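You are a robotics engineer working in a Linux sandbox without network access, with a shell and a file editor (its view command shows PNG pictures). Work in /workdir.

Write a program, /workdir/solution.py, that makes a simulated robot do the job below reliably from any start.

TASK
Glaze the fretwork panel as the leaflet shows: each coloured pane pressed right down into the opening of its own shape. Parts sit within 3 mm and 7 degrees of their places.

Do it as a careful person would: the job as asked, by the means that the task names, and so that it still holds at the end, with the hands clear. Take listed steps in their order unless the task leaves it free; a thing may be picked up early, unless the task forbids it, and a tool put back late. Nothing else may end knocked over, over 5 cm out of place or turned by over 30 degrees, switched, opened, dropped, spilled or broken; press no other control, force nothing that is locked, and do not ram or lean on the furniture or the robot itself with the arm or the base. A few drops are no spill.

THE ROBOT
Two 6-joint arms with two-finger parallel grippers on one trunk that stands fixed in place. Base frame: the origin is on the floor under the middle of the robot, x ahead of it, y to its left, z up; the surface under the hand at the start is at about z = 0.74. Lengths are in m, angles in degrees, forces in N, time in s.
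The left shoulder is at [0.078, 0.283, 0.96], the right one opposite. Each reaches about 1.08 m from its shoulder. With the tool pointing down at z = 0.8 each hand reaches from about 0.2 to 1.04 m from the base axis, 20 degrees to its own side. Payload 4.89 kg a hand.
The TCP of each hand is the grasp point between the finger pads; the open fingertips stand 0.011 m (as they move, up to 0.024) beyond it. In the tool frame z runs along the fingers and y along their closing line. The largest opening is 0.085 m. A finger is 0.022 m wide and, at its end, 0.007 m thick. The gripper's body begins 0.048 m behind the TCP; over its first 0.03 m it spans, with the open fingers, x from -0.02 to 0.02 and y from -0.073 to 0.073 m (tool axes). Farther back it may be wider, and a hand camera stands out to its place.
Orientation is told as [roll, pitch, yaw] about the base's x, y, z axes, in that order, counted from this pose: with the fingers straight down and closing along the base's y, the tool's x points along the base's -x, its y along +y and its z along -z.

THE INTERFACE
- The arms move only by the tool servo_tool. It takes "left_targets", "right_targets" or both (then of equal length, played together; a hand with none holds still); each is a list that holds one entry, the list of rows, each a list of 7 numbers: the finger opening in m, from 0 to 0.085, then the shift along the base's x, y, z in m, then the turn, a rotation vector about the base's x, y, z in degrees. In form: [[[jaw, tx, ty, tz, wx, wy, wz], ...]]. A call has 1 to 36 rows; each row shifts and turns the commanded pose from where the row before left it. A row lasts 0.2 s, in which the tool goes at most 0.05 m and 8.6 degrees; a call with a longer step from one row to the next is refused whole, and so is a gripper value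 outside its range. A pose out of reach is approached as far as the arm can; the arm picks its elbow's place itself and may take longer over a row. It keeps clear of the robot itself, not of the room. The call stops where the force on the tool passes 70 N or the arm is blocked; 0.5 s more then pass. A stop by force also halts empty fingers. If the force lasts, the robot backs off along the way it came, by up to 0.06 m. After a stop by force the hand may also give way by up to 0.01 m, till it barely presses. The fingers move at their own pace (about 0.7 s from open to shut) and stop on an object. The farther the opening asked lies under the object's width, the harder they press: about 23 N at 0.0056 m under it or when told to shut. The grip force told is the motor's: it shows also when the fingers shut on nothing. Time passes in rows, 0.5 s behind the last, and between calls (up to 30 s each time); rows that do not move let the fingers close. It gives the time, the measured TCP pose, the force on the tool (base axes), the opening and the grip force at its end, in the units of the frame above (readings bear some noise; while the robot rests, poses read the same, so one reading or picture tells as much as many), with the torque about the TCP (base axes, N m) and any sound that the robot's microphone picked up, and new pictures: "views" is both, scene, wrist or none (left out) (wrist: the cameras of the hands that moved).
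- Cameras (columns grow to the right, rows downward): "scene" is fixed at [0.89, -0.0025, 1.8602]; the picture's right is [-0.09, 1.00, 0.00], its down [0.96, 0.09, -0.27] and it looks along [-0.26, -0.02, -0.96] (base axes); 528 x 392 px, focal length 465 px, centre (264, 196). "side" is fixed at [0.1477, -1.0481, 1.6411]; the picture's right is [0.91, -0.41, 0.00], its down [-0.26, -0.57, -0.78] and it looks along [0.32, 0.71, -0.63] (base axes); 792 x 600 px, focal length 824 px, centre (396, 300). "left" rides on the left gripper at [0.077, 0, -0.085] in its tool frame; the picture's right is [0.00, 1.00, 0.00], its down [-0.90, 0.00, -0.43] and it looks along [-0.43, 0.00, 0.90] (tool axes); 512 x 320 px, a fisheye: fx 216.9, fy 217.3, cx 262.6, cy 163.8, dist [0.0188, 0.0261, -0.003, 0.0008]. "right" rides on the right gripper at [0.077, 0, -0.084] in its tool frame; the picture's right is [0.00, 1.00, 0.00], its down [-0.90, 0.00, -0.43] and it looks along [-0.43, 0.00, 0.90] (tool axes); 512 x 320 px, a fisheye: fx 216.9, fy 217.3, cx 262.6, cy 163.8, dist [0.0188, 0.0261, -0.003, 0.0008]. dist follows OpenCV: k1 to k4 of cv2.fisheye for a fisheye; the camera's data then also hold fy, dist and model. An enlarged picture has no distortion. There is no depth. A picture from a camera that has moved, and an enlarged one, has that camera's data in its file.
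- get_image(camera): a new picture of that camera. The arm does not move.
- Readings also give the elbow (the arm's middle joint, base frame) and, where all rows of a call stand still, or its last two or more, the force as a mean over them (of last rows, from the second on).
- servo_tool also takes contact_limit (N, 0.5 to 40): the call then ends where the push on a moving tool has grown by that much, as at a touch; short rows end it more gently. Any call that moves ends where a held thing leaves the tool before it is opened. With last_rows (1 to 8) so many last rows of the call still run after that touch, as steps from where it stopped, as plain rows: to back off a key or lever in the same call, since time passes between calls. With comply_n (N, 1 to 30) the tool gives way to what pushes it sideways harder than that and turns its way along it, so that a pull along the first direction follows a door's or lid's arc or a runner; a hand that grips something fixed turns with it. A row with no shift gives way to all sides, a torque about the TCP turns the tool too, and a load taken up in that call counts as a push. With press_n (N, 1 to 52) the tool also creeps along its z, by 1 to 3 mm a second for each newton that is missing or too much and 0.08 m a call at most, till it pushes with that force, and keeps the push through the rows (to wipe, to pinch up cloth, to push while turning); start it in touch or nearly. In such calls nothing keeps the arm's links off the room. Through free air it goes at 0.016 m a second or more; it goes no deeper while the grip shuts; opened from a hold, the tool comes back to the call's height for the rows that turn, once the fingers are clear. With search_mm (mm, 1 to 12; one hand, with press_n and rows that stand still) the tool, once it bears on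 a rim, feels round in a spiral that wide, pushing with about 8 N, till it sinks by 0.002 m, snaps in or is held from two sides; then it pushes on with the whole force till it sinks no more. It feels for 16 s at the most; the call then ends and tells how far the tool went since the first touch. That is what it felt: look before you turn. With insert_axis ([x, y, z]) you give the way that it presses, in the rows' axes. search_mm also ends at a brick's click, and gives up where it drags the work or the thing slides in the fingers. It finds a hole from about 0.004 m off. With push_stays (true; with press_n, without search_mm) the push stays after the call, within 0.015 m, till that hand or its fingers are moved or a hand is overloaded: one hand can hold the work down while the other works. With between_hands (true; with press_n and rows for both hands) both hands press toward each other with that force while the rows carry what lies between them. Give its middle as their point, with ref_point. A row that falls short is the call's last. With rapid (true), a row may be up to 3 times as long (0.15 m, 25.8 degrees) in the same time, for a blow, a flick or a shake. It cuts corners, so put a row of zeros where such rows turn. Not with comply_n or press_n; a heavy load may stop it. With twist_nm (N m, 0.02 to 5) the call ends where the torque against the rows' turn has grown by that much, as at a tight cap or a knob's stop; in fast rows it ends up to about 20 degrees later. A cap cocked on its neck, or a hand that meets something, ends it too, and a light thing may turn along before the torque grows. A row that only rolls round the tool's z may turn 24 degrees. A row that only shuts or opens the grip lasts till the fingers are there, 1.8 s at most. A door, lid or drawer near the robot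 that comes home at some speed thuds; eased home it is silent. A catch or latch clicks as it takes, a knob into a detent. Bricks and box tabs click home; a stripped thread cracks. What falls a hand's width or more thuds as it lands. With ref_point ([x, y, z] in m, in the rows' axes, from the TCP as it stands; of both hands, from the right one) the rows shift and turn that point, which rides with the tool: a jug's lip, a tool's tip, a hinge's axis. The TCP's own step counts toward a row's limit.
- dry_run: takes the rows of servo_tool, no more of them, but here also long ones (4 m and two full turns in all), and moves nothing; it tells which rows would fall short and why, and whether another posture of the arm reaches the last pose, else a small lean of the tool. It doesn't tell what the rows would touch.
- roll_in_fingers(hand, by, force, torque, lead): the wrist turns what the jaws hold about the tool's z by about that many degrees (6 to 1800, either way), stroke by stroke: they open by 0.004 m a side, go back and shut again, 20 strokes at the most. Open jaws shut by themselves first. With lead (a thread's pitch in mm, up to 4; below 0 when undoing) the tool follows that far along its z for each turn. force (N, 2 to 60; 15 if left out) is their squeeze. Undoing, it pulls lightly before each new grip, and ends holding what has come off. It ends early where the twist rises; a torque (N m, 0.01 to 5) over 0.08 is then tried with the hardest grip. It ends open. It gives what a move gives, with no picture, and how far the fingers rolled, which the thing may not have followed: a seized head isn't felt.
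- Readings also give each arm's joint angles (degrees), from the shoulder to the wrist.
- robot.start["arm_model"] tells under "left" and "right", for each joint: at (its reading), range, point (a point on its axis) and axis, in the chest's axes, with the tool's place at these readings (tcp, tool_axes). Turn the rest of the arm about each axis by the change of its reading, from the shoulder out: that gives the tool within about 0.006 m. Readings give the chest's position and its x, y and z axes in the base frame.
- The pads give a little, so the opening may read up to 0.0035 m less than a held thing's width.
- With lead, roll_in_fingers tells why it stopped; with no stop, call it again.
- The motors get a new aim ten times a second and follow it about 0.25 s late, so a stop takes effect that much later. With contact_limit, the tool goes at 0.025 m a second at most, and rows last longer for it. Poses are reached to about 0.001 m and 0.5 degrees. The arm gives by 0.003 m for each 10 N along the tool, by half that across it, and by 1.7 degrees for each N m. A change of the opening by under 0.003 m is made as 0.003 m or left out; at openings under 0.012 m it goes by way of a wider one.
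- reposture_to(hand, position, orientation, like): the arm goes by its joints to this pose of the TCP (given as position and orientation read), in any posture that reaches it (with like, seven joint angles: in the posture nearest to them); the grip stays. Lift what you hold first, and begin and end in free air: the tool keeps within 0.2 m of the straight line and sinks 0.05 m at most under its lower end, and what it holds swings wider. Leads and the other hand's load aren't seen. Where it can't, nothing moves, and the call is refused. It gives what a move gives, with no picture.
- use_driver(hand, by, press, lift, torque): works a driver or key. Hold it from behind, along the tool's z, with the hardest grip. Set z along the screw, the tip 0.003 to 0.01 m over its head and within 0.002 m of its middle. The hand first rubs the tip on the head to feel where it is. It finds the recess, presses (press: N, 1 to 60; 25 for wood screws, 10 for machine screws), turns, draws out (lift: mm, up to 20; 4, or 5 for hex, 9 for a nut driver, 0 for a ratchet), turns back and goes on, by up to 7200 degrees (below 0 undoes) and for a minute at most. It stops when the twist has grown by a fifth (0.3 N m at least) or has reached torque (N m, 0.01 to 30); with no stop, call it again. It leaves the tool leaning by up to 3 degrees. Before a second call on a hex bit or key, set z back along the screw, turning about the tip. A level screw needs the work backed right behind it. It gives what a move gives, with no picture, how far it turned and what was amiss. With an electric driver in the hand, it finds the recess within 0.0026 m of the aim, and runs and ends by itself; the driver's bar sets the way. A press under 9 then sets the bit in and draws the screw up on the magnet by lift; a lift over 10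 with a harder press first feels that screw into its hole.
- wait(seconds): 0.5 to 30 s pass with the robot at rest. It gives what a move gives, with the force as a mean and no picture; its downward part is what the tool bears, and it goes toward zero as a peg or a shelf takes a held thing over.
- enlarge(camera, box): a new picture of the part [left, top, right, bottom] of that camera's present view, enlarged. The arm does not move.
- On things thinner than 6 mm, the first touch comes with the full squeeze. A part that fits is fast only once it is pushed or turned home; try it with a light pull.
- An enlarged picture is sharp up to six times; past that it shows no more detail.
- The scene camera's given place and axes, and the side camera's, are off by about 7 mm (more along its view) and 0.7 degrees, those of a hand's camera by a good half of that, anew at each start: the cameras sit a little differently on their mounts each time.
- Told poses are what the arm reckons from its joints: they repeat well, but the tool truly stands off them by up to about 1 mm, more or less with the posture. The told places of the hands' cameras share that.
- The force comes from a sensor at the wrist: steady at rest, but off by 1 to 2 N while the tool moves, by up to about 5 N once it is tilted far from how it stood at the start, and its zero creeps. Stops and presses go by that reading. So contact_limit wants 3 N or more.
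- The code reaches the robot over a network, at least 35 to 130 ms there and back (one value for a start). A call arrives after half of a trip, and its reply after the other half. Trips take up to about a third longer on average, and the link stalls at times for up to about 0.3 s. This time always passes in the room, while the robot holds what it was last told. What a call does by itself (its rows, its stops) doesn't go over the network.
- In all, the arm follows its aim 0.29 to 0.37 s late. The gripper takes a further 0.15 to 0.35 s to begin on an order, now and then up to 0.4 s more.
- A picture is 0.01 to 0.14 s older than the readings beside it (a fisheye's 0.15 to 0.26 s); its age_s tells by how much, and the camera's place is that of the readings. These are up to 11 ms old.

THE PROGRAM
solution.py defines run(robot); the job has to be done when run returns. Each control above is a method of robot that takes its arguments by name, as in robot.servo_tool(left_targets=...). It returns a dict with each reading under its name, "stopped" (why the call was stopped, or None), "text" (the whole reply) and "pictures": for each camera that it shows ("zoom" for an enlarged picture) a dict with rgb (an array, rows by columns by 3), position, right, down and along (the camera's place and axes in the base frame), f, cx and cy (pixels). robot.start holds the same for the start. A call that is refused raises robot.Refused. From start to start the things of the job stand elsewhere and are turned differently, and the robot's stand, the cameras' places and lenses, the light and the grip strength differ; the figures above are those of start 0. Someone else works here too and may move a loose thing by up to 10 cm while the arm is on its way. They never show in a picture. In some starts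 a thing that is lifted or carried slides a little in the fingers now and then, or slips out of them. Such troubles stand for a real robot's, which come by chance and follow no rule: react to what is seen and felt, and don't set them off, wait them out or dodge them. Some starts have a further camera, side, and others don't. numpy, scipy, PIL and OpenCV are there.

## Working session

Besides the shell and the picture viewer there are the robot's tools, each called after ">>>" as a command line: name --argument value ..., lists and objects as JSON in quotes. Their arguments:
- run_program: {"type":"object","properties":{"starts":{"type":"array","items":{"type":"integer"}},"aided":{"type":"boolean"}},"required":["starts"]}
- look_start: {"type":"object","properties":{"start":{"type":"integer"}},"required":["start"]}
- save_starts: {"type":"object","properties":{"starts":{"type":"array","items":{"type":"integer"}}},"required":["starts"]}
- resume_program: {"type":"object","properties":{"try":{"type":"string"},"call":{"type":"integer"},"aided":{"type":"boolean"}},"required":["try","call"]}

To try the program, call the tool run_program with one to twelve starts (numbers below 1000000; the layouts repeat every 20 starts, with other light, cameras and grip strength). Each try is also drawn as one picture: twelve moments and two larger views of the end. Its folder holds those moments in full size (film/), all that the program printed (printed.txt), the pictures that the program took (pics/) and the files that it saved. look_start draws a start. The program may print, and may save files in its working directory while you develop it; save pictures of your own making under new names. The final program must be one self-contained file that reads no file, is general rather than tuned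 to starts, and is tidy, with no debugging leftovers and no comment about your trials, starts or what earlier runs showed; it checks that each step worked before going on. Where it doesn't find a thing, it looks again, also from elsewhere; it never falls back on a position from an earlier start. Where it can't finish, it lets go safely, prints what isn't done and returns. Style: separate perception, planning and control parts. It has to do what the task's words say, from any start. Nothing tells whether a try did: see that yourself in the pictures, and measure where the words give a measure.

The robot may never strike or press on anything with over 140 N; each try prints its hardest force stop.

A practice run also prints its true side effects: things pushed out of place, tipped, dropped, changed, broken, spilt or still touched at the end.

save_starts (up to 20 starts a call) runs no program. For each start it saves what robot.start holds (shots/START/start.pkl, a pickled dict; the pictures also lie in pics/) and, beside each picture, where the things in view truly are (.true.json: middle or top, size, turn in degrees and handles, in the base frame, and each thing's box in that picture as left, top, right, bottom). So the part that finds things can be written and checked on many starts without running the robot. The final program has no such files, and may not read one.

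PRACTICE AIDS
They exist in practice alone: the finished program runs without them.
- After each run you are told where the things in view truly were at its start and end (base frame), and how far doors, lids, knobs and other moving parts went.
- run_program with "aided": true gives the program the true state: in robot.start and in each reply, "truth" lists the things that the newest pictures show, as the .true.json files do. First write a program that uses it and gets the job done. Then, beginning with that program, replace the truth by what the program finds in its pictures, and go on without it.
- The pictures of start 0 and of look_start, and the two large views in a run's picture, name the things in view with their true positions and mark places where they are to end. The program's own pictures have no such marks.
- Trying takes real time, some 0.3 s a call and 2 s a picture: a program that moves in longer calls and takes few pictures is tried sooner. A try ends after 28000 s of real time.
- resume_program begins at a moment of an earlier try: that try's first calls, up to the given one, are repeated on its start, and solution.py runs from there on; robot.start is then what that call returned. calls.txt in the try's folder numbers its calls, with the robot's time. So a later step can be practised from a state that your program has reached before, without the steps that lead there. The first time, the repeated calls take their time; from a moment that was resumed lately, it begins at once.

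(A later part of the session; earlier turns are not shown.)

```bash
cd /workdir; cat src/20_perception.py
```

```text
# ======================================================================================
# Perception
# ======================================================================================

class View:
    """One picture with its camera; `mount` corrects the camera's told pose."""

    def __init__(self, picture, mount=np.eye(4)):
        axes = np.column_stack([picture["right"], picture["down"], picture["along"]])
        self.told = pose_of(picture["position"])
        self.told[:3, :3] = Rotation.from_matrix(axes).as_matrix()
        self.camera = self.told @ mount
        self.focal = np.array([picture["f"], picture.get("fy", picture["f"])])
        self.centre = np.array([picture["cx"], picture["cy"]]) - 0.5
        self.fisheye = picture["dist"] if picture.get("model") == "fisheye" else None
        self.rgb = white_balanced(picture["rgb"])

    @property
    def place(self):
        return self.camera[:3, 3]

    def project(self, points, camera=None):
        camera = self.camera if camera is None else camera
        local = (points - camera[:3, 3]) @ camera[:3, :3]
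        if self.fisheye is None:
            return self.centre + self.focal * local[..., :2] / np.maximum(local[..., 2:], 1e-6)
        angle = np.arctan2(np.linalg.norm(local[..., :2], axis=-1), local[..., 2])[..., None]
        bent = angle * np.polyval([*self.fisheye[::-1], 1.0], np.minimum(angle, 1.5) ** 2)
        return self.centre + self.focal * bent * unit(local[..., :2])

    def sight(self, pixel):
        """The direction in which a pixel of an enlarged picture looks."""
        return self.camera[:3, :3] @ unit(np.append((pixel - self.centre) / self.focal, 1.0))

    def shows(self, pixels, border=1.0):
        size = np.array(self.rgb.shape[1::-1])
        return ((pixels >= border) & (pixels <= size - 1 - border)).all(-1)

    def downward(self, points):
        """How far below the picture's middle points appear, as an angle."""
        local = (points - self.place) @ self.camera[:3, :3]
        return np.degrees(np.arctan2(local[..., 1], local[..., 2]))

    def shows_clear(self, points, limit=FINGERS_BEGIN):
        """Whether a hand's camera shows points above what the hand itself hides."""
        return self.shows(self.project(points), 4) & (self.downward(points) < limit)

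    def from_above(self, low, high, height, grain):
        """The picture laid on a level plane: (colours, places); rows run along y."""
        x, y = np.meshgrid(np.arange(low[0], high[0], grain), np.arange(low[1], high[1], grain))
        places = at_level(np.dstack([x, y]), height)
        pixels = np.clip(self.project(places), -10, 5000).astype(np.float32)
        return cv2.remap(self.rgb, pixels, None, cv2.INTER_LINEAR), places


def white_balanced(rgb):
    image = np.asarray(rgb, np.float32)
    top, low = image.max(2), image.min(2)
    grey = (top - low < 0.22 * top) & (top > 50) & (top < 245)
    if grey.sum() < 500:
        return image
    cast = np.median(image[grey] / image[grey].mean(1, keepdims=True), 0)
    return image / cast.astype(np.float32)


def hue_and_saturation(rgb):
    red, green, blue = np.moveaxis(rgb, -1, 0)
    a, b = red - (green + blue) / 2, (green - blue) * 0.866
    return np.degrees(np.arctan2(b, a)), np.hypot(a, b) / (rgb.max(-1) + 20)


def likeness(rgb, hue, tolerance):
    """Saturation in the given hue; it falls to zero `tolerance` degrees away."""
    own, saturation = hue_and_saturation(rgb)
    return saturation * np.clip(1 - (wrap(own - hue) / tolerance) ** 2, 0, None)


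def is_hue(hue, colour):
    return np.abs(wrap(hue - HUES[colour])) < (18 if colour == "blue" else 32)


def sample(image, pixels):
    if image.ndim == 3:
        return np.stack([sample(image[..., k], pixels) for k in range(3)], -1)
    return map_coordinates(image, [pixels[..., 1], pixels[..., 0]], order=1, mode="nearest")


# ---- Searching the table for a flat pattern ------------------------------------------

SEARCH_LOW, SEARCH_HIGH, SEARCH_GRAIN = np.array([0.1, -0.8]), np.array([1.45, 0.8]), 3 * MM


def best_place(evidence, height, frame, lit, unlit, yaws):
    """Where a pattern best fits a plane's evidence (from 0 to 1): (score, pose).

    Within the polygon `frame` the evidence is expected in `lit`, but not in `unlit`.
    """
    half = int(np.linalg.norm(frame, axis=1).max() / SEARCH_GRAIN) + 2

    def match(yaw):
        def filled(polygons):
            mask = np.zeros((2 * half + 1, 2 * half + 1), np.uint8)
            for polygon in polygons:
                corners = apply(pose_of(yaw=yaw), at_level(polygon))[:, :2] / SEARCH_GRAIN + half
                cv2.fillConvexPoly(mask, np.int32(np.round(corners * 16)), 1, shift=4)
            return mask > 0
        inside = filled(lit) & ~filled(unlit)
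        outside = filled([frame]) & ~inside
        pattern = np.float32(inside / inside.sum() - outside / outside.sum())
        scores = cv2.matchTemplate(np.float32(evidence), pattern, cv2.TM_CCORR)
        _, score, _, corner = cv2.minMaxLoc(scores)
        return score, yaw, corner

    rough = max(match(yaw) for yaw in yaws)[1]
    score, yaw, corner = max(match(rough + turn) for turn in np.arange(-3, 3.1, 0.5))
    place = SEARCH_LOW + (np.array(corner) + half) * SEARCH_GRAIN
    return score, pose_of((*place, height), yaw=yaw)


def find_panel(view, height):
    """Search a picture for the fret's pattern: (score, rough pose)."""
    colours, _ = view.from_above(SEARCH_LOW, SEARCH_HIGH, height, SEARCH_GRAIN)
    purple = np.clip(likeness(colours, FRET_HUE, 25) / 0.2, 0, 1)
    openings = [inset(pane.opening, 1.5 * MM) for pane in PANES]
    return best_place(purple, height, inset(FRET, -9 * MM), [FRET], openings, range(0, 360, 4))


def find_leaflet(view, panel):
    """Search a picture for the leaflet's white lower edge: (score, pose with x to the back)."""
    table = panel[2, 3] - PANEL_HEIGHT
    colours, places = view.from_above(SEARCH_LOW, SEARCH_HIGH, table, SEARCH_GRAIN)
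    local = np.abs(apply(inverse(panel), places)[..., :2])
    on_panel = (local < PANEL.max(0) + 10 * MM).all(-1)
    around = (local < PANEL.max(0) + 60 * MM).all(-1) & ~on_panel
    level = colours.min(2)
    dark, white = np.percentile(level[around], 40), np.percentile(level[on_panel], 80)
    paper = np.clip((level - dark) / max(0.7 * (white - dark), 20), 0, 1) * ~on_panel
    margin = rectangle(5 * MM, LEAFLET_WIDTH / 2) + (6 * MM, 0)
    frame = rectangle(12 * MM, LEAFLET_WIDTH / 2 + 30 * MM) - (1 * MM, 0)
    return best_place(paper, table, frame, [margin], [], range(-44, 45, 2))


# ---- Fitting a known outline to the edges in pictures --------------------------------

@dataclass
class Cue:
    """Edges of a model, across which an image made from a view falls off outwards."""
    view: View
    image: np.ndarray
    edges: Callable         # for a pose: the edge points that are seen, and their normals
    least_fall: float = 0.015
    vet: Callable = None    # a further test of the edges that were found
    slack: float = 0.0      # how far the true edges may lie off the model's


@dataclass
class Fit:
    pose: np.ndarray
    points: np.ndarray      # the model's edge points that the pictures bear out
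    share: float            # their share of the edge points within the pictures


def falling_edges(image, pixels, outward, reach):
    """Where the image falls most steeply along each normal: (offset, fall), in pixels."""
    steps = np.arange(-np.ceil(reach) - 3, np.ceil(reach) + 3.1, 0.5)
    line = pixels[:, None] + steps[:, None] * outward[:, None]
    side = outward[:, None, ::-1] * (1, -1)
    profile = sum(sample(image, line + k * side) for k in (-1.5, 0, 1.5)) / 3
    fall = -2 * gaussian_filter1d(profile, 2.0, axis=1, order=1)
    best = fall[:, 5:-5].argmax(1) + 5
    before, peak, after = (fall[np.arange(len(best)), best + k] for k in (-1, 0, 1))
    between = np.clip(0.5 * (before - after) / np.minimum(before - 2 * peak + after, -1e-9), -1, 1)
    return steps[best] + 0.5 * between, np.where((peak >= before) & (peak >= after), peak, 0.0)


class Edges:
    """The edges of a cue as they are found within `reach` of where a pose puts them."""

    def __init__(self, cue, pose, reach):
        self.view = view = cue.view
        points, normals = cue.edges(pose)
        within = view.shows(view.project(apply(pose, points)), 4)
        self.points, normals = points[within], normals[within]
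        if not within.any():
            return
        pixels, along, across = (view.project(apply(pose, self.points + MM * step))
                                 for step in (0, np.cross((0, 0, 1), normals), normals))
        outward = unit((along - pixels)[:, ::-1] * (1, -1))
        self.outward = outward * np.sign((outward * (across - pixels)).sum(1))[:, None]
        self.pixel_size = MM / np.median(np.linalg.norm(along - pixels, axis=1))
        offset, fall = falling_edges(cue.image, pixels, self.outward, reach / self.pixel_size)
        self.found = pixels + offset[:, None] * self.outward
        self.tolerance = max(0.4 * MM, 0.8 * self.pixel_size) + cue.slack
        self.good = fall > cue.least_fall
        if cue.vet:
            self.good &= cue.vet(pose, self)

    def misses(self, pose):
        moved = self.view.project(apply(pose, self.points))
        return ((moved - self.found) * self.outward).sum(1) * self.pixel_size

    def borne_out(self, pose):
        return self.good & (np.abs(self.misses(pose)) < self.tolerance)


def fit_outline(cues, guess, spread, reach):
    """Move `guess` till the model's edges lie on those of the pictures.

    `spread` is how far each of the six coordinates is expected to be off, and `reach` how
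    far an edge is sought at first.
    """
    motion, pose = np.zeros(6), guess
    for reach in np.geomspace(reach, 1 * MM, 2 + int(np.log2(reach / MM))):
        found = [Edges(cue, pose, reach) for cue in cues]
        found = [edges for edges in found if len(edges.points)]
        if sum(len(edges.points) for edges in found) < 30:
            return Fit(guess, np.zeros((0, 3)), 0.0)

        def cost(motion):
            pose = guess @ small_motion(motion * spread)
            miss = np.concatenate([edges.misses(pose)[edges.good] for edges in found]) / (reach / 5)
            capped = np.sign(miss) * np.sqrt(np.log1p(miss ** 2)) * reach / 5
            return np.concatenate([capped / (0.4 * MM), motion])

        motion = least_squares(cost, motion, max_nfev=15).x
        pose = guess @ small_motion(motion * spread)
    good = np.concatenate([edges.borne_out(pose) for edges in found])
    return Fit(pose, np.vstack([edges.points for edges in found])[good], good.mean())


def spread_of(sideways, up, tilt, turn):
    return np.array([sideways, sideways, up, *np.radians([tilt, tilt, turn])])


def tint(view, colour, hue=None):
    return likeness(view.rgb, hue or HUES[colour], 28 if colour == "blue" else 45)


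def glow(view, tinted):
    """An image in which a pane's lit face stands out, also where glare washes its colour out."""
    return (tinted * view.rgb.max(2) + 0.6 * view.rgb.min(2)) / 255


def openings_cue(view, panes, limit):
    """The white floors of the panes' empty openings, in the panel's frame."""
    rims = [edge_points(pane.opening, 1.5 * MM, 2.5 * MM) for pane in panes]
    rim, normals = (at_level(np.vstack(part)) for part in zip(*rims))

    def edges(pose):
        wall_seen = ((apply(inverse(pose), view.place) - rim) * normals).sum(1) < 0
        clear = view.shows_clear(apply(pose, rim), limit)
        return (rim - np.outer(wall_seen, (0, 0, OPENING_DEPTH)))[clear], normals[clear]

    def vet(pose, edges):
        top, foot = (view.project(apply(pose, at_level(edges.points[:, :2], z)))
                     for z in (0.0, edges.points[:, 2]))
        fret = sample(view.rgb, edges.found + top - foot + 4 * edges.outward)
        floor = sample(view.rgb, edges.found - 4 * edges.outward)
        return (likeness(fret, FRET_HUE, 25) > 0.1) & (hue_and_saturation(floor)[1] < 0.2)

    return Cue(view, view.rgb.min(2), edges, 3.0, vet)


def seated_cue(view, panes, limit):
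    """The tops of seated panes of one colour, in the panel's frame."""
    rim = np.vstack([apply(pane.seat, at_level(pane.outline[::3], -PANE_BEVEL)) for pane in panes])
    normals = at_level(np.vstack([pane.normals[::3] for pane in panes]))

    def edges(pose):
        clear = view.shows_clear(apply(pose, rim), limit)
        return rim[clear], normals[clear]

    return Cue(view, glow(view, tint(view, panes[0].colour)), edges, slack=PANE_PLAY)


def fit_panel(view, guess, seated, spread, reach, limit=FINGERS_BEGIN):
    """Fit the panel's pose to its empty openings and the panes that are seated in the others."""
    empty = [pane for pane in PANES if pane not in seated]
    groups = [[pane for pane in seated if pane.colour == colour] for colour in HUES]
    cues = [seated_cue(view, group, limit) for group in groups if group]
    if empty:
        cues.append(openings_cue(view, empty, limit))
    return fit_outline(cues, guess, spread, reach)


def pane_tint(view, pane, pose):
    """How much each pixel is of the hue that the pane has in this picture."""
    inner = at_level(np.vstack([0.8 * pane.outline, 0.4 * pane.outline]))
    hue, saturation = hue_and_saturation(sample(view.rgb, view.project(apply(pose, inner))))
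    off = wrap(hue - HUES[pane.colour])
    clear = (np.abs(off) < 25) & (saturation > 0.15)
    return tint(view, pane.colour, HUES[pane.colour] + (np.median(off[clear]) if clear.sum() > 10 else 0))


def outline_cue(view, pane, image, whole):
    """A pane's whole outline, or else only that of the face that it turns upwards."""
    def edges(pose):
        eye = apply(inverse(pose), view.place)
        near, far = -PANE_BEVEL, -PANE_HEIGHT
        if eye[2] < -PANE_HEIGHT / 2:
            near, far = PANE_BEVEL - PANE_HEIGHT, 0.0
        side_seen = ((eye[:2] - pane.outline) * pane.normals).sum(1) > 0
        wanted = slice(None if whole or abs(pose[2, 2]) > 0.5 else 0)
        return at_level(pane.outline, np.where(whole & side_seen, far, near))[wanted], at_level(pane.normals)[wanted]

    return Cue(view, image, edges)


def fit_pane(view, pane, guess, spread, reach, on_table=False):
    """Fit a pane's pose to its whole outline."""
    image = pane_tint(view, pane, guess)
    if on_table:    # where glare washes the colour out, the pane is brighter than the table
        image = image + 0.6 * view.rgb.min(2) / 255
    return fit_outline([outline_cue(view, pane, image, True)], guess, spread, reach)


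def fit_face(view, pane, guess, spread, reach):
    """Fit a pane's pose to its upper face; on the panel its sides mirror what is round them."""
    image = glow(view, pane_tint(view, pane, guess))
    return fit_outline([outline_cue(view, pane, image, False)], guess, spread, reach)


def fit_held_pane(view, pane, guess, hand, tips):
    """Fit a held pane, which may have slid along the pads or swung round their closing line."""
    steady = fit_pane(view, pane, guess, spread_of(3 * MM, 0.4 * MM, 0.2, 3), 5 * MM)
    loose = spread_of(5 * MM, 5 * MM, 8, 4)
    slid = fit_pane(view, pane, steady.pose, loose, 4 * MM)
    if slid.share < 0.75:
        pivot = hand @ pose_of((0, 0, 5 * MM - tips))
        for x, z, pitch in product((-8 * MM, 0, 8 * MM), (0, -6 * MM), (-24, -12, 0, 12, 24)):
            start = pivot @ pose_of((x, 0, z), pitch=pitch) @ inverse(pivot) @ guess
            slid = max(slid, fit_pane(view, pane, start, loose, 7 * MM), key=lambda fit: fit.share)
    change = inverse(steady.pose) @ slid.pose
    has_slid = abs(change[2, 3]) > 2.5 * MM or tilt_of(change) > 4 or slid.share > steady.share + 0.15
    return slid if has_slid and slid.share > steady.share else steady


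def is_seated(view, pane, seat):
    fit = fit_face(view, pane, seat, spread_of(2 * MM, 0.3 * MM, 0.1, 3), 4 * MM)
    return fit.share > 0.5 and is_near(fit.pose, seat, 3.5 * MM, 5)


def calibrate(sightings):
    """From (view, panel fit) pairs of one hand: (camera mount, panel pose, error in pixels)."""
    start = sightings[0][1].pose
    start = pose_of(start[:3, 3], yaw=yaw_of(start))
    spread = np.concatenate([spread_of(5 * MM, 5 * MM, 0.5, 0.5), spread_of(0.02, 0.01, 0.1, 3)])
    marks = [fit.points[np.linspace(0, len(fit.points) - 1, 24).astype(int)] for _, fit in sightings]

    def unpack(x):
        return small_motion((x * spread)[:6]), start @ small_motion((x * spread)[6:])

    def misses(x):
        mount, panel = unpack(x)
        return np.concatenate([
            view.project(apply(panel, points), view.told @ mount)
            - view.project(apply(fit.pose, points))
            for (view, fit), points in zip(sightings, marks)]).ravel()

    x = least_squares(lambda x: np.concatenate([misses(x), x]), np.zeros(12)).x
    return *unpack(x), np.sqrt(np.mean(misses(x) ** 2))


# ---- Telling the panes apart ---------------------------------------------------------

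@dataclass
class Blob:
    """A coloured patch of a pane's size, and the pane whose outline it is nearest to."""
    pane: Pane
    pose: np.ndarray
    misfit: float
    whole: bool


def match_outline(extent, panes):
    """The pane, place and turn that best give a convex outline's extent in all directions."""
    turns = (np.arange(360)[None, :] - np.arange(360)[:, None]) % 360
    matches = []
    for pane in panes:
        rest = extent - pane.extent[turns]
        place = rest @ COMPASS / 180
        rest = rest - place @ COMPASS.T
        misfit = np.sqrt(rest.var(1) + 0.25 * rest.mean(1) ** 2)
        yaw = misfit.argmin()
        matches.append((misfit[yaw], pane, place[yaw], yaw))
    return min(matches, key=lambda match: match[0])


def find_panes(view, middle, radius, top, grain, limit=FINGERS_BEGIN):
    """All pane-like patches near `middle`, taking them to lie flat with their tops at `top`."""
    low = np.asarray(middle[:2]) - radius
    colours, places = view.from_above(low, low + 2 * radius, top - PANE_BEVEL, grain)
    seen = view.shows_clear(places, limit)
    if seen.sum() < 500:
        return []
    colours = cv2.GaussianBlur(colours, (0, 0), 0.7)
    brightness = colours.max(2)
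    table = np.percentile(brightness[seen], 45)
    hue, saturation = hue_and_saturation(colours)
    glare = seen & (brightness > table + 0.4 * (255 - table)) & (saturation < 0.3)
    rim = cv2.dilate(np.uint8(np.pad(~seen[1:-1, 1:-1], 1, constant_values=True)), None) > 0
    shrink = (view.place[2] - top + PANE_BEVEL) / (view.place[2] - top + PANE_HEIGHT)
    blobs = []
    for colour in HUES:
        tinted = seen & is_hue(hue, colour) & (saturation > 0.06)
        coloured = tinted & (saturation > 0.2)
        for mask in (coloured, coloured | glare):
            count, labels, stats, _ = cv2.connectedComponentsWithStats(np.uint8(mask), connectivity=4)
            for label in range(1, count):
                if not 300 < stats[label, cv2.CC_STAT_AREA] * (grain / MM) ** 2 < 9000:
                    continue
                patch = labels == label
                if tinted[patch].mean() < 0.1:
                    continue
                hull = cv2.convexHull(cv2.findNonZero(np.uint8(patch)))[:, 0] * grain + low
                extent = (hull @ COMPASS.T).max(0) + 0.2 * grain
                # On the side towards the camera the outline is that of the pane's foot.
                foot = (extent - (1 - shrink) * (COMPASS @ view.place[:2])) / shrink
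                misfit, pane, place, yaw = match_outline(
                    np.minimum(extent, foot), [pane for pane in PANES if pane.colour == colour])
                blobs.append(Blob(pane, pose_of((*place, top), yaw=yaw), misfit, not rim[patch].any()))
    kept = []
    for blob in sorted(blobs, key=lambda blob: (not blob.whole, blob.misfit)):
        if all(difference(blob.pose, other.pose)[0] > 20 * MM for other in kept):
            kept.append(blob)
    return kept


# ---- Finding a pane that has fallen, however it lies -----------------------------------

def colour_mask(view, colour):
    hue, saturation = hue_and_saturation(cv2.GaussianBlur(view.rgb, (0, 0), 1.0))
    return np.uint8(is_hue(hue, colour) & (saturation > 0.16))


def stray_patches(view, colour, known):
    """Patches of a colour that the `known` panes don't account for: (those pixels, all of the patch)."""
    mask = colour_mask(view, colour)
    count, labels = cv2.connectedComponents(mask)
    for pane, pose in known.items():
        if pane.colour == colour:
            outline = np.clip(view.project(pane.body(pose, 3 * MM)), -5000, 5000)
            cv2.fillConvexPoly(mask, cv2.convexHull(np.int32(outline)), 0)
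    stray = labels * cv2.morphologyEx(mask, cv2.MORPH_OPEN, np.ones((5, 5)))
    return [tuple(np.argwhere(image == label)[:, ::-1] for image in (stray, labels))
            for label in np.unique(stray) if label]


class Silhouette:
    """What one picture tells of a stray pane's outline."""

    def __init__(self, view, colour, patch, whole, place):
        self.view, self.sights = view, [view.sight(pixels.mean(0)) for pixels in (patch, whole)]
        self.pixel_size = np.linalg.norm(place - view.place) / view.focal[0]
        hull = cv2.convexHull(np.int32(patch))[:, 0]
        self.extent = (hull @ COMPASS[::24].T).max(0)
        own = cv2.fillConvexPoly(colour_mask(view, colour), hull, 1)
        self.outside = cv2.distanceTransform(1 - own, cv2.DIST_L2, 3)
        smooth = np.uint8(np.clip(cv2.GaussianBlur(view.rgb, (0, 0), 1.5), 0, 255))
        self.off_edge = cv2.distanceTransform(255 - cv2.Canny(smooth, 12, 30), cv2.DIST_L2, 3)

    def misfit(self, bodies):
        """How far each body juts out of its colour, leaves the patch bare, or misses the edges."""
        pixels = self.view.project(bodies)
        last = np.array(self.outside.shape[::-1]) - 1
        columns, rows = np.moveaxis(np.int32(np.clip(pixels, 0, last)), -1, 0)
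        bare = np.maximum(0, self.extent - (pixels @ COMPASS[::24].T).max(1))
        top, foot = np.hsplit(self.off_edge[rows, columns], 2)

        def cost(misses):
            return np.log1p((misses * self.pixel_size / (2 * MM)) ** 2).mean(1)

        return cost(self.outside[rows, columns]) + cost(bare) + np.minimum(cost(top), cost(foot)) / 2


def meeting_point(rays):
    across = [np.eye(3) - np.outer(way, way) for _, way in rays]
    return np.linalg.lstsq(sum(across), sum(a @ start for a, (start, _) in zip(across, rays)), rcond=None)[0]


def likely_poses(silhouettes, pane, table):
    """Poses that give the silhouettes well, found by trial and selection."""
    # Where it lies on a pane of its own colour, its middle may be anywhere between these.
    ends = [meeting_point([(one.view.place, one.sights[k]) for one in silhouettes]) for k in (0, 1)]
    to_top = pose_of((0, 0, PANE_HEIGHT / 2))
    chance = np.random.default_rng(0)

    def misfit(poses):
        bodies = pane.body(poses @ to_top)
        sunk = np.maximum(0, table - bodies[..., 2].min(1) - 2 * MM) / (2 * MM)
        return sum(one.misfit(bodies) for one in silhouettes) + sunk

    # Face up, on edge and face down are tried apart, as their silhouettes are much alike.
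    for tilt, scatter, wanted in ((0, 15, 3), (90, 20, 5), (180, 15, 3)):
        angles = chance.uniform(0, 360, (4000, 3))
        angles[:, 1] = chance.normal(tilt, scatter, 4000)
        turns = Rotation.from_euler("zyz", angles, degrees=True).as_rotvec()
        poses = small_motion(np.hstack([chance.normal(np.linspace(*ends, 4000), 5 * MM), turns]))
        poses = poses[np.argsort(misfit(poses))]
        for kept, scale in zip(np.geomspace(200, 30, 16).astype(int), np.geomspace(1, 0.1, 16)):
            steps = chance.normal(size=(kept * 12, 6)) * scale * spread_of(4 * MM, 4 * MM, 7, 7)
            steps[::12] = 0
            trials = poses[:kept, None] @ small_motion(steps).reshape(kept, 12, 4, 4)
            costs = misfit(trials.reshape(-1, 4, 4)).reshape(kept, 12)
            poses = trials[np.arange(kept), costs.argmin(1)][np.argsort(costs.min(1))]
        distinct = []
        for pose in poses:
            if not any(is_near(pose, other, 5 * MM, 12) for other in distinct):
                distinct.append(pose)
        yield from (pose @ to_top for pose in distinct[:wanted])


def fit_stray(views, pane, place, known, table):
    """Fit the pose of a pane that lies near `place` to pictures from several sides."""
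    silhouettes = []
    for view in views:
        middle = view.project(place)
        patches = stray_patches(view, pane.colour, known)
        if patches:
            patch = max(patches, key=lambda patch: np.exp(-np.linalg.norm(patch[0] - middle, axis=1) / 60).sum())
            silhouettes.append(Silhouette(view, pane.colour, *patch, place))
    if len(silhouettes) < 2:
        return Fit(pose_of(place), np.zeros((0, 3)), 0.0)
    tints = [tint(view, pane.colour) for view in views]
    pairs = [[outline_cue(view, pane, image, True), outline_cue(view, pane, glow(view, image), False)]
             for view, image in zip(views, tints)]

    def refined(pose):
        fit = fit_outline(sum(pairs, []), pose, spread_of(3 * MM, 3 * MM, 5, 5), 4 * MM)
        # Each camera pose is a little off in its own way, so each picture judges by itself.
        shares = [fit_outline(pair, fit.pose, spread_of(MM, MM, 0.2, 0.2), 1.9 * MM).share for pair in pairs]
        return Fit(fit.pose, fit.points, np.mean(shares))

    return max(map(refined, likely_poses(silhouettes, pane, table)), key=lambda fit: fit.share)
```

```bash
cd /workdir; cat src/30_planning.py
```

```text
# ======================================================================================
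# Planning
# ======================================================================================

GRIP_DEPTH = 10 * MM          # how far the fingertips reach down a pane's side
SHALLOW_DEPTH = 5.8 * MM
CARRY_CLEARANCE = 18 * MM     # under a carried pane, over all that stands on the table
LOOK_HEIGHT = 55 * MM         # back from a grasp, for the last look at the pane
RELEASE = 2.5 * MM            # how far each finger opens between seated panes
MAKESHIFT = 10.0              # the cost of a grip that isn't good enough to seat a pane with


@dataclass
class Scene:
    """What is known of the work place."""
    panel: np.ndarray
    leaflet: np.ndarray = None
    loose: dict = field(default_factory=dict)         # pane: where it was last seen
    seated: list = field(default_factory=list)
    on_table: list = field(default_factory=list)      # places where things were seen to stand

    @property
    def table(self):
        return self.panel[2, 3] - PANEL_HEIGHT

    @property
    def lying_top(self):
        return self.table + PANE_HEIGHT

    @property
    def seated_top(self):
        return self.panel[2, 3] + SEATED_TOP

    @property
    def peak(self):
        tops = [pane.body(pose)[:, 2].max() for pane, pose in self.loose.items()]
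        return max([self.seated_top, *tops])

    @property
    def known(self):
        return {**self.loose, **{pane: self.seat(pane) for pane in self.seated}}

    def seat(self, pane):
        return self.panel @ pane.seat

    def without(self, pane):
        return replace(self, loose={other: pose for other, pose in self.loose.items() if other is not pane})

    def lies_flat(self, pose):
        return tilt_of(pose) < 4 and abs(pose[2, 3] - self.lying_top) < 3.5 * MM

    def aloft(self, pane, pose):
        """A pane's pose, moved to the height at which it is carried."""
        return raised(pose, self.peak + CARRY_CLEARANCE - pane.body(pose)[:, 2].min())

    def from_panel(self, points):
        beyond = np.abs(apply(inverse(self.panel), points)[..., :2]) - PANEL.max(0)
        return np.linalg.norm(np.maximum(beyond, 0), axis=-1) + np.minimum(beyond.max(-1), 0)

    def from_leaflet(self, points):
        """How far points are from the leaflet, its stand, and the wall it may stand against."""
        slope = np.radians(LEAFLET_SLOPE)
        height, depth = LEAFLET_LENGTH * np.sin(slope), LEAFLET_LENGTH * np.cos(slope)
        if self.leaflet is None:
            return points[..., 2] - self.table - height
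        x, y, z = np.moveaxis(apply(inverse(self.leaflet), points), -1, 0)
        outside = np.stack([z * np.cos(slope) - x * np.sin(slope), np.abs(y) - LEAFLET_WIDTH / 2, z - height])
        beyond = np.linalg.norm(np.maximum(outside[:2], 0), axis=0)
        return np.minimum(np.maximum(outside.max(0), np.where(beyond > 0, beyond, -1)), depth - x)

    def room(self, points):
        """How far points are, seen from above, from what stands as high as they are."""
        flat = points.reshape(-1, 3)
        room = np.where(flat[:, 2] < self.panel[2, 3] + 1 * MM, self.from_panel(flat), np.inf)
        for pane, pose in self.known.items():
            near = ((np.linalg.norm(flat[:, :2] - pose[:2, 3], axis=1) < 0.15)
                    & (flat[:, 2] < pane.body(pose)[:, 2].max() + 1 * MM))
            room[near] = np.minimum(room[near], pane.distance(pose, flat[near, :2]))
        return room.reshape(points.shape[:-1])

    def headroom(self, points):
        """Roughly how far points are from the table and all that lies on it."""
        def from_block(aside, top):
            return np.hypot(np.maximum(aside, 0), np.maximum(points[..., 2] - top, 0))

        room = np.minimum(points[..., 2] - self.table, from_block(self.from_panel(points), self.seated_top))
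        for pane, pose in self.loose.items():
            aside = np.hypot(points[..., 0] - pose[0, 3], points[..., 1] - pose[1, 3]) - pane.extent.max()
            room = np.minimum(room, from_block(aside, pane.body(pose)[:, 2].max()))
        return room

    def free_spots(self):
        """Places on the table with room for a pane and the fingers round it."""
        known = np.float32([*self.on_table, *apply(self.panel, at_level(PANEL))[:, :2]])
        hull = cv2.convexHull(known)[:, 0].astype(float)
        axes = (np.arange(low, high, 0.03) for low, high in zip(hull.min(0), hull.max(0)))
        spots = np.array(list(product(*axes)))
        spots = at_level(spots[distance_to_polygon(spots, hull) < 0], self.table)
        return spots[(self.room(spots) > 0.06) & (self.from_leaflet(spots) > 0.08)]


class Arm:
    """What one arm can reach without touching anything."""

    def __init__(self, start, side):
        model = start["arm_model"][side]
        points, across = np.array(model["point"]), np.array(model["axis"][1])
        upper, fore = (link - (link @ across) * across for link in np.diff(points[2:5], axis=0))
        self.side, self.sign = side, 1 if side == "left" else -1
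        self.shoulder = points[0] + start["chest position"]
        self.offset = (points[6] - points[0]) @ across
        self.span = np.linalg.norm(upper) + np.linalg.norm(fore)
        self.wrist_link = abs((points[6] - points[5]) @ model["axis"][5])
        self.tool_length = abs((model["tcp"] - points[5]) @ model["axis"][6])
        self.most_twist = min(np.abs(model["range"][6])) - 8
        self.rest = pose_of((0.42, 0.55 * self.sign, 1.08), yaw=20 * self.sign)

    def heading(self, places):
        x, y, _ = np.moveaxis(places - self.shoulder, -1, 0)
        return np.arctan2(y, x) - np.arcsin(np.clip(self.offset / np.hypot(x, y), -1, 1))

    def posture(self, poses):
        """For hand poses: (where the forearm ends, the wrist's twist)."""
        up = poses[..., :3, 2]
        wrist = poses[..., :3, 3] + self.tool_length * up
        heading = self.heading(wrist)
        across = np.stack([-np.sin(heading), np.cos(heading), 0 * heading], -1)
        outward = unit(np.cross(across, up))
        twist = np.arctan2((poses[..., :3, 1] * outward).sum(-1), (poses[..., :3, 0] * outward).sum(-1))
        return wrist - self.wrist_link * outward - self.offset * across, np.degrees(twist)

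    def strain(self, scene, poses, gap):
        """How awkward hand poses are: zero at ease, infinite where they can't be taken."""
        centres, radii = hand_spheres(gap)
        centres = apply(poses, centres)
        leaflet = (scene.from_leaflet(centres) - radii).min(-1)
        headroom = (scene.headroom(centres[..., FINGER_SPHERES:, :]) - radii[FINGER_SPHERES:]).min(-1)
        forearm, twist = self.posture(poses)
        slack = self.span - np.linalg.norm(forearm - self.shoulder, axis=-1)
        crossing = -self.sign * poses[..., 1, 3]
        possible = ((slack > 8 * MM) & (np.abs(twist) < self.most_twist) & (leaflet > 6 * MM)
                    & (headroom > 6 * MM) & (forearm[..., 2] > scene.table + 0.13) & (crossing < 0.3)
                    & (poses[..., 2, 2] > 0.35))
        strain = (np.maximum(0, 1 - slack / 0.04) + np.maximum(0, 1 - leaflet / 0.03)
                  + np.maximum(0, 1 - headroom / 0.02) + 0.5 * (twist / 180) ** 2
                  + np.maximum(0, crossing - 0.1) / 0.2)
        return np.where(possible, strain, np.inf)

    def allows(self, scene, poses, gap):
        return np.isfinite(self.strain(scene, np.asarray(poses), gap)).all()

    def line(self, start, end, step=0.04):
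        """Poses from `start` to `end`, one for each row, turning the way that the wrist can."""
        def parts(pose):
            swing = unit(np.cross((0, 0, 1), pose[:3, 2])) * np.radians(tilt_of(pose))
            yaw = yaw_of(small_motion((0, 0, 0, *-swing)) @ pose)
            heading = np.degrees(self.heading(pose[:3, 3] + self.tool_length * pose[:3, 2]))
            yaw = heading + wrap(yaw - heading)
            return np.array([*pose[:3, 3], yaw, *swing @ pose_of(yaw=yaw)[:3, :3]])

        first, change = parts(start), parts(end) - parts(start)
        turn = abs(change[3]) + np.degrees(np.linalg.norm(change[4:]))
        count = int(max(np.linalg.norm(change[:3]) / step, turn / 8)) + 1
        stages = first + np.outer(np.arange(1, count + 1) / count, change)
        return [pose_of(stage[:3], yaw=stage[3]) @ small_motion((0, 0, 0, *stage[4:])) for stage in stages]

    def route(self, scene, start, end, gap):
        """Poses that lead to `end`, over the panes; where need be, by a way nearer to the robot."""
        ends = [at_height(pose, max(pose[2, 3], scene.peak + 0.035)) for pose in (start, end)]
        farthest = max(start[0, 3], end[0, 3])
        for limit in [farthest, *np.arange(farthest - 0.03, 0.4, -0.03)]:
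            stops = [shifted(pose, (min(0, limit - pose[0, 3]), 0, 0)) for pose in ends]
            poses = [start]
            for stop in (ends[0], *stops, ends[1], end):
                if not np.allclose(stop, poses[-1]):
                    poses += self.line(poses[-1], stop)
            # The first rows may lead out of a tight place.
            if len(poses) < 3 or self.allows(scene, poses[2:], gap):
                return poses[1:] or [end]
        return None

    def viewpoint(self, scene, target, distance, turn=0.0, more_lean=0.0):
        """A pose for the empty hand from which its camera shows `target` clear of the fingers."""
        def leaning(lean):
            heading = np.degrees(self.heading(target))
            pose = pose_of(pitch=-lean, yaw=heading) @ pose_of(yaw=turn)
            return shifted(pose, target - apply(pose, CAMERA + distance * line_of_sight(8.0)))

        for lean in range(0, 50, 6):
            if self.allows(scene, [leaning(lean), leaning(lean + more_lean)], WIDEST):
                return leaning(lean + more_lean)
        return None


# ---- Grips ---------------------------------------------------------------------------

@dataclass(eq=False)
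class Grip:
    hand: np.ndarray      # the hand's pose in the pane's frame
    width: float
    cost: float

    def fingers(self, opening):
        """Points round the ends of the fingers, in the pane's frame; each is `opening` off it."""
        inner = self.width / 2 + opening
        points = [(x * half, y * (inner + out), height - tip_length(2 * inner))
                  for half, out, heights in ((PAD_WIDTH / 2, 0.0, (0, 10 * MM)),
                                             (PAD_WIDTH / 2, PAD_THICKNESS, (0, 10 * MM)),
                                             (FINGER_WIDTH / 2, FINGER_THICKNESS, (6 * MM, 14 * MM)))
                  for x, y, height in product((-1, -0.5, 0, 0.5, 1), (-1, 1), heights)]
        return apply(self.hand, points)


def pinches(pane):
    """The firm ways to pinch a pane: (closing direction, place along the pads, cost)."""
    normals, following = edge_normals(pane.core), np.roll(pane.core, -1, 0)
    for i, normal in enumerate(normals):
        along = np.array([normal[1], -normal[0]])
        low, high = sorted([pane.core[i] @ along, following[i] @ along])
        corner = pane.core[(pane.core @ normal).argmin()] @ along
        margin = min(corner - low, high - corner)
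        if margin > 1 * MM:
            yield normal, np.clip(0, corner - 4 * MM, corner + 4 * MM), max(0, 1 - margin / (6 * MM))
        for j in range(i):
            wedge = np.degrees(np.arccos(np.clip(-normal @ normals[j], -1, 1)))
            closing = unit(normal - normals[j])
            along = np.array([closing[1], -closing[0]])
            spans = np.sort([[pane.core[k] @ along, following[k] @ along] for k in (i, j)])
            low, high = spans[:, 0].max() + 6 * MM, spans[:, 1].min() - 6 * MM
            if wedge < 26 and low < high:
                yield closing, np.clip(0, low, high), wedge / 10 + MAKESHIFT * (wedge > 12)


def side_grips(pane):
    """Grips on a pane's sides from over its top, the hand leaning round the closing line."""
    for closing, place, cost in pinches(pane):
        along = np.array([closing[1], -closing[0]])
        across = pane.outline[np.abs(pane.outline @ along - place) <= PAD_WIDTH / 2] @ closing
        width, middle = np.ptp(across), place * along + (across.max() + across.min()) / 2 * closing
        if width > WIDEST - 8 * MM:
            continue
        for flip, lean in product((0, 180), (0, 12, 22, 32, 45, 60, 75, 90, -12, -22, -32, -45, -60, -75)):
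            slant = np.sin(np.radians(lean))
            depths = {max(SHALLOW_DEPTH, GRIP_DEPTH - 0.35 * PAD_WIDTH * abs(slant)): abs(lean) > 32}
            depths.setdefault(SHALLOW_DEPTH, True)
            for depth, makeshift in depths.items():
                hand = (pose_of((*middle, -depth), yaw=np.degrees(np.arctan2(along[1], along[0])) + flip)
                        @ pose_of((-8 * MM * slant, 0, 0), pitch=lean) @ pose_of((0, 0, tip_length(width))))
                yield Grip(hand, width, cost + abs(place) / 0.015 + max(lean / 20, -lean / 10) * (not makeshift)
                           + MAKESHIFT * makeshift)


def face_grips(pane):
    """Grips on a pane's top and foot, from all round it."""
    for bearing, flip in product(range(0, 360, 20), (0, 180)):
        tips = COMPASS[bearing] * max(0.0, pane.extent[bearing] - 20 * MM)
        hand = (pose_of((*tips, -PANE_HEIGHT / 2), pitch=90, yaw=bearing)
                @ pose_of((0, 0, tip_length(PANE_HEIGHT)), yaw=90 + flip))
        yield Grip(hand, PANE_HEIGHT, MAKESHIFT + 2)


@cache
def grips_of(pane):
    above = list(side_grips(pane))
    # From below, the same places on the sides are pinched with the hand mirrored.
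    mirror = pose_of((0, 0, -PANE_HEIGHT)) @ np.diag([1.0, 1.0, -1.0, 1.0])
    below = [Grip(mirror @ grip.hand @ np.diag([1.0, -1.0, 1.0, 1.0]), grip.width, grip.cost + MAKESHIFT)
             for grip in above]
    return [*above, *below, *face_grips(pane)]


def holding_strain(scene, arm, grips, poses):
    """For a pane's poses and each grip, the arm's strain there, a little back and a little higher."""
    hands = poses[..., None, :, :] @ np.array([grip.hand for grip in grips])
    lift = pose_of((0, 0, LOOK_HEIGHT))
    gap = max(grip.width for grip in grips) + 5 * MM
    return np.max([arm.strain(scene, each, gap) for each in (hands, hands @ lift, lift @ hands)], 0)


def finger_room(scene, grips, pose, opening):
    """For each grip on a pane at `pose`, how clear the opened fingers stay of other things."""
    points = apply(pose, [grip.fingers(opening) for grip in grips])
    return np.where(points[..., 2].min(1) < scene.table + 2 * MM, -1.0, scene.room(points).min(1))


def holds(scene, arms, grips, pose, opening, least, ample):
    """The cost of each (arm, grip) that leaves the fingers at least the `least` room."""
    grips = [grip for grip in grips if (pose @ grip.hand)[2, 2] > 0.35]
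    room = finger_room(scene, grips, pose, opening)
    cramping = np.where(room < least, np.inf, 2 * np.maximum(0, (ample - room) / (ample - least)))
    return {(arm, grip): grip.cost + cost for arm in arms
            for grip, cost in zip(grips, cramping + holding_strain(scene, arm, grips, pose))
            if np.isfinite(cost)}


def seating_holds(scene, arms, pane):
    grips = [grip for grip in grips_of(pane) if grip.cost < MAKESHIFT]
    return holds(scene, arms, grips, scene.seat(pane), RELEASE, -1.5 * MM, 1.5 * MM)


# ---- Moving a pane -------------------------------------------------------------------

@dataclass
class Transfer:
    pane: Pane
    arm: Arm
    grip: Grip
    jaw: float                  # the opening with which the fingers go round the pane
    stopover: np.ndarray        # where it is put down for another grip; None: into its opening


def postures(pane, tilts):
    """Poses of a pane on a table at the origin, tipped over each of its edges by the tilts.

    Those are left out from which it wouldn't come to rest at the nearest right angle.
    """
    following = np.roll(pane.core, -1, 0)
    for tilt in tilts:
        for a, b, normal in zip(pane.core, following, edge_normals(pane.core)):
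            balance = np.degrees(np.arctan2(a @ normal + PANE_CORNER, PANE_HEIGHT / 2))
            stands = min(a @ unit(a - b), b @ unit(b - a)) > 3 * MM and tilt < 175 - balance
            if tilt in (0, 180) or tilt < balance - 8 or (tilt >= 90 and stands):
                pose = pose_of(pitch=tilt) @ pose_of(yaw=-np.degrees(np.arctan2(normal[1], normal[0])))
                body = pane.body(pose)
                yield shifted(pose, -np.array([*body[:, :2].mean(0), body[:, 2].min()]))
            if tilt in (0, 180):
                break


def least_costs(scene, costs, poses):
    """For a pane's poses, each hold's cost with the strain of holding it there: (holds, costs)."""
    keys, columns = [], []
    for arm in {arm: None for arm, _ in costs}:
        grips = [grip for other, grip in costs if other is arm]
        keys += [(arm, grip) for grip in grips]
        columns.append(holding_strain(scene, arm, grips, poses) + [costs[arm, grip] for grip in grips])
    return keys, np.concatenate(columns, -1)


def stopovers(scene, pane, pose, taking, seating):
    """Ways to put a pane down on the table, the best first: (hold, stopover).

    Face up is best; else it is let fall face up, else stood on edge, else only moved into the open.
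    """
    spots = scene.free_spots()
    handy = (pose[:2, 3] + scene.seat(pane)[:2, 3]) / 2 - (0.25, 0)
    away = np.linalg.norm(spots[:, :2] - handy, axis=1)
    turns = np.array([pose_of(yaw=yaw) for yaw in range(0, 360, 20)])
    for tilts in ([0], [25, 45], [90, 102], [180]):
        if tilts[0] > 1.5 * tilt_of(pose):
            return
        choices = []
        for posture in postures(pane, tilts):
            bare = Scene(shifted(scene.panel, (-9, 0, 0)))
            grips = list({grip: None for _, grip in taking})
            clear = finger_room(bare, grips, raised(posture, scene.table), 5 * MM) > 0
            fitting = {key: cost for key, cost in taking.items()
                       if clear[grips.index(key[1])] and (posture @ key[1].hand)[2, 2] > 0.35}
            if fitting:
                choices.append((posture, fitting))
        level = tilts == [0]
        order = np.argsort(away if level else away - 3 * np.minimum(scene.room(spots), 0.14))
        for spot in spots[order[:40]]:
            options = []
            for posture, fitting in choices:
                goals = pose_of(spot) @ turns @ posture
                keys, costs = least_costs(scene, fitting, goals)
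                if level and np.isfinite(costs).any():
                    costs += least_costs(scene, seating, goals)[1].min(1, keepdims=True)
                options += [(costs[k].min() + difference(pose, goal)[1] / 180, keys[costs[k].argmin()], goal)
                            for k, goal in enumerate(goals) if np.isfinite(costs[k].min())]
            yield from (option[1:] for option in sorted(options, key=lambda option: option[0])[:8])


def plan_transfer(scene, arms, pane, shunned, to_opening=True):
    """The best way to take a pane to its opening, or else to a place from where that is easier."""
    pose, others = scene.loose[pane], scene.without(pane)
    taking = holds(others, arms, grips_of(pane), pose, 3 * MM, 0.5 * MM, 8 * MM)
    taking = {key: cost + 1.5 * shunned.count(key[1]) for key, cost in taking.items()}
    seating = seating_holds(others, arms, pane)
    if not taking or not seating:
        return None
    direct = sorted(taking.keys() & seating.keys(), key=lambda key: taking[key] + seating[key] - key[1].cost)
    ways = [(key, None) for key in direct[:12] if to_opening and scene.lies_flat(pose)]
    for (arm, grip), stopover in chain(ways, stopovers(others, pane, pose, taking, seating)):
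        goal = scene.seat(pane) if stopover is None else stopover
        if arm.route(others, *(others.aloft(pane, end) @ grip.hand for end in (pose, goal)), grip.width):
            opening = 3 * MM + np.clip(finger_room(others, [grip], pose, 3 * MM)[0] / 2, 0, 5 * MM)
            return Transfer(pane, arm, grip, min(WIDEST, grip.width + 2 * opening), stopover)
    return None


def plan_making_room(scene, arms, pane, shunned):
    """A transfer of the nearest loose pane that can be moved out of this one's way."""
    distances = {other: difference(pose, scene.loose[pane])[0] for other, pose in scene.without(pane).loose.items()}
    transfers = (plan_transfer(scene, arms, other, shunned, to_opening=False)
                 for other in sorted(distances, key=distances.get) if distances[other] < 0.09)
    return next(filter(None, transfers), None)


def plan_set_down(scene, arm, pane, hand, held, gap):
    """Where a pane that is `held` in the hand can be put on the table again."""
    now = hand @ held
    spots = sorted(scene.free_spots(), key=lambda spot: np.linalg.norm(spot - now[:3, 3]))
    for posture, spot in product((pose_of(yaw=yaw_of(now)), now)[tilt_of(now) > 45:], spots[:60]):
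        goal = shifted(posture, spot - (*posture[:2, 3], pane.body(posture)[:, 2].min()))
        over = scene.aloft(pane, goal) @ inverse(held)
        if arm.allows(scene, [goal @ inverse(held), over], gap) and arm.route(scene, hand, over, gap):
            return goal
    return None


def plan_panel_view(scene, arm, pane, over, gap):
    """A pose like `over` in which the camera shows, past the held pane, its opening or one near it."""
    options = []
    for other, rise, angle in product(PANES, (0.0, 0.03, 0.07), (2.0, 9.0)):
        camera, sight = apply(raised(over, rise), CAMERA), over[:3, :3] @ line_of_sight(angle)
        seen = camera + sight * (scene.panel[2, 3] - camera[2]) / sight[2]
        shift = scene.seat(other)[:2, 3] - seen[:2]
        cost = (np.linalg.norm(shift) + 2 * rise + 0.003 * angle + 0.05 * (other in scene.seated)
                + 0.5 * difference(other.seat, pane.seat)[0])
        options.append((cost, shifted(over, (*shift, rise))))
    options.sort(key=lambda option: option[0])
    return next((pose for _, pose in options if arm.allows(scene, pose, gap)), over)


def survey_spots(scene, near):
    """Where to look for panes: those nearest to `near` first, the table's far parts last."""
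    def ring(offsets):
        spots = [scene.panel[:2, 3] + offset for offset in offsets]
        return sorted(spots, key=lambda spot: np.linalg.norm(spot - near))

    spots = [*ring(product((-0.22, 0.07), (-0.36, 0.36))), *ring([(-0.3, 0.0)]),
             *ring([*product((-0.22, 0.07), (-0.62, 0.62)), *product((-0.45, 0.25), (-0.36, 0.36))])]
    return [np.array([*spot, scene.lying_top]) for spot in spots if spot[0] > 0.3]
```

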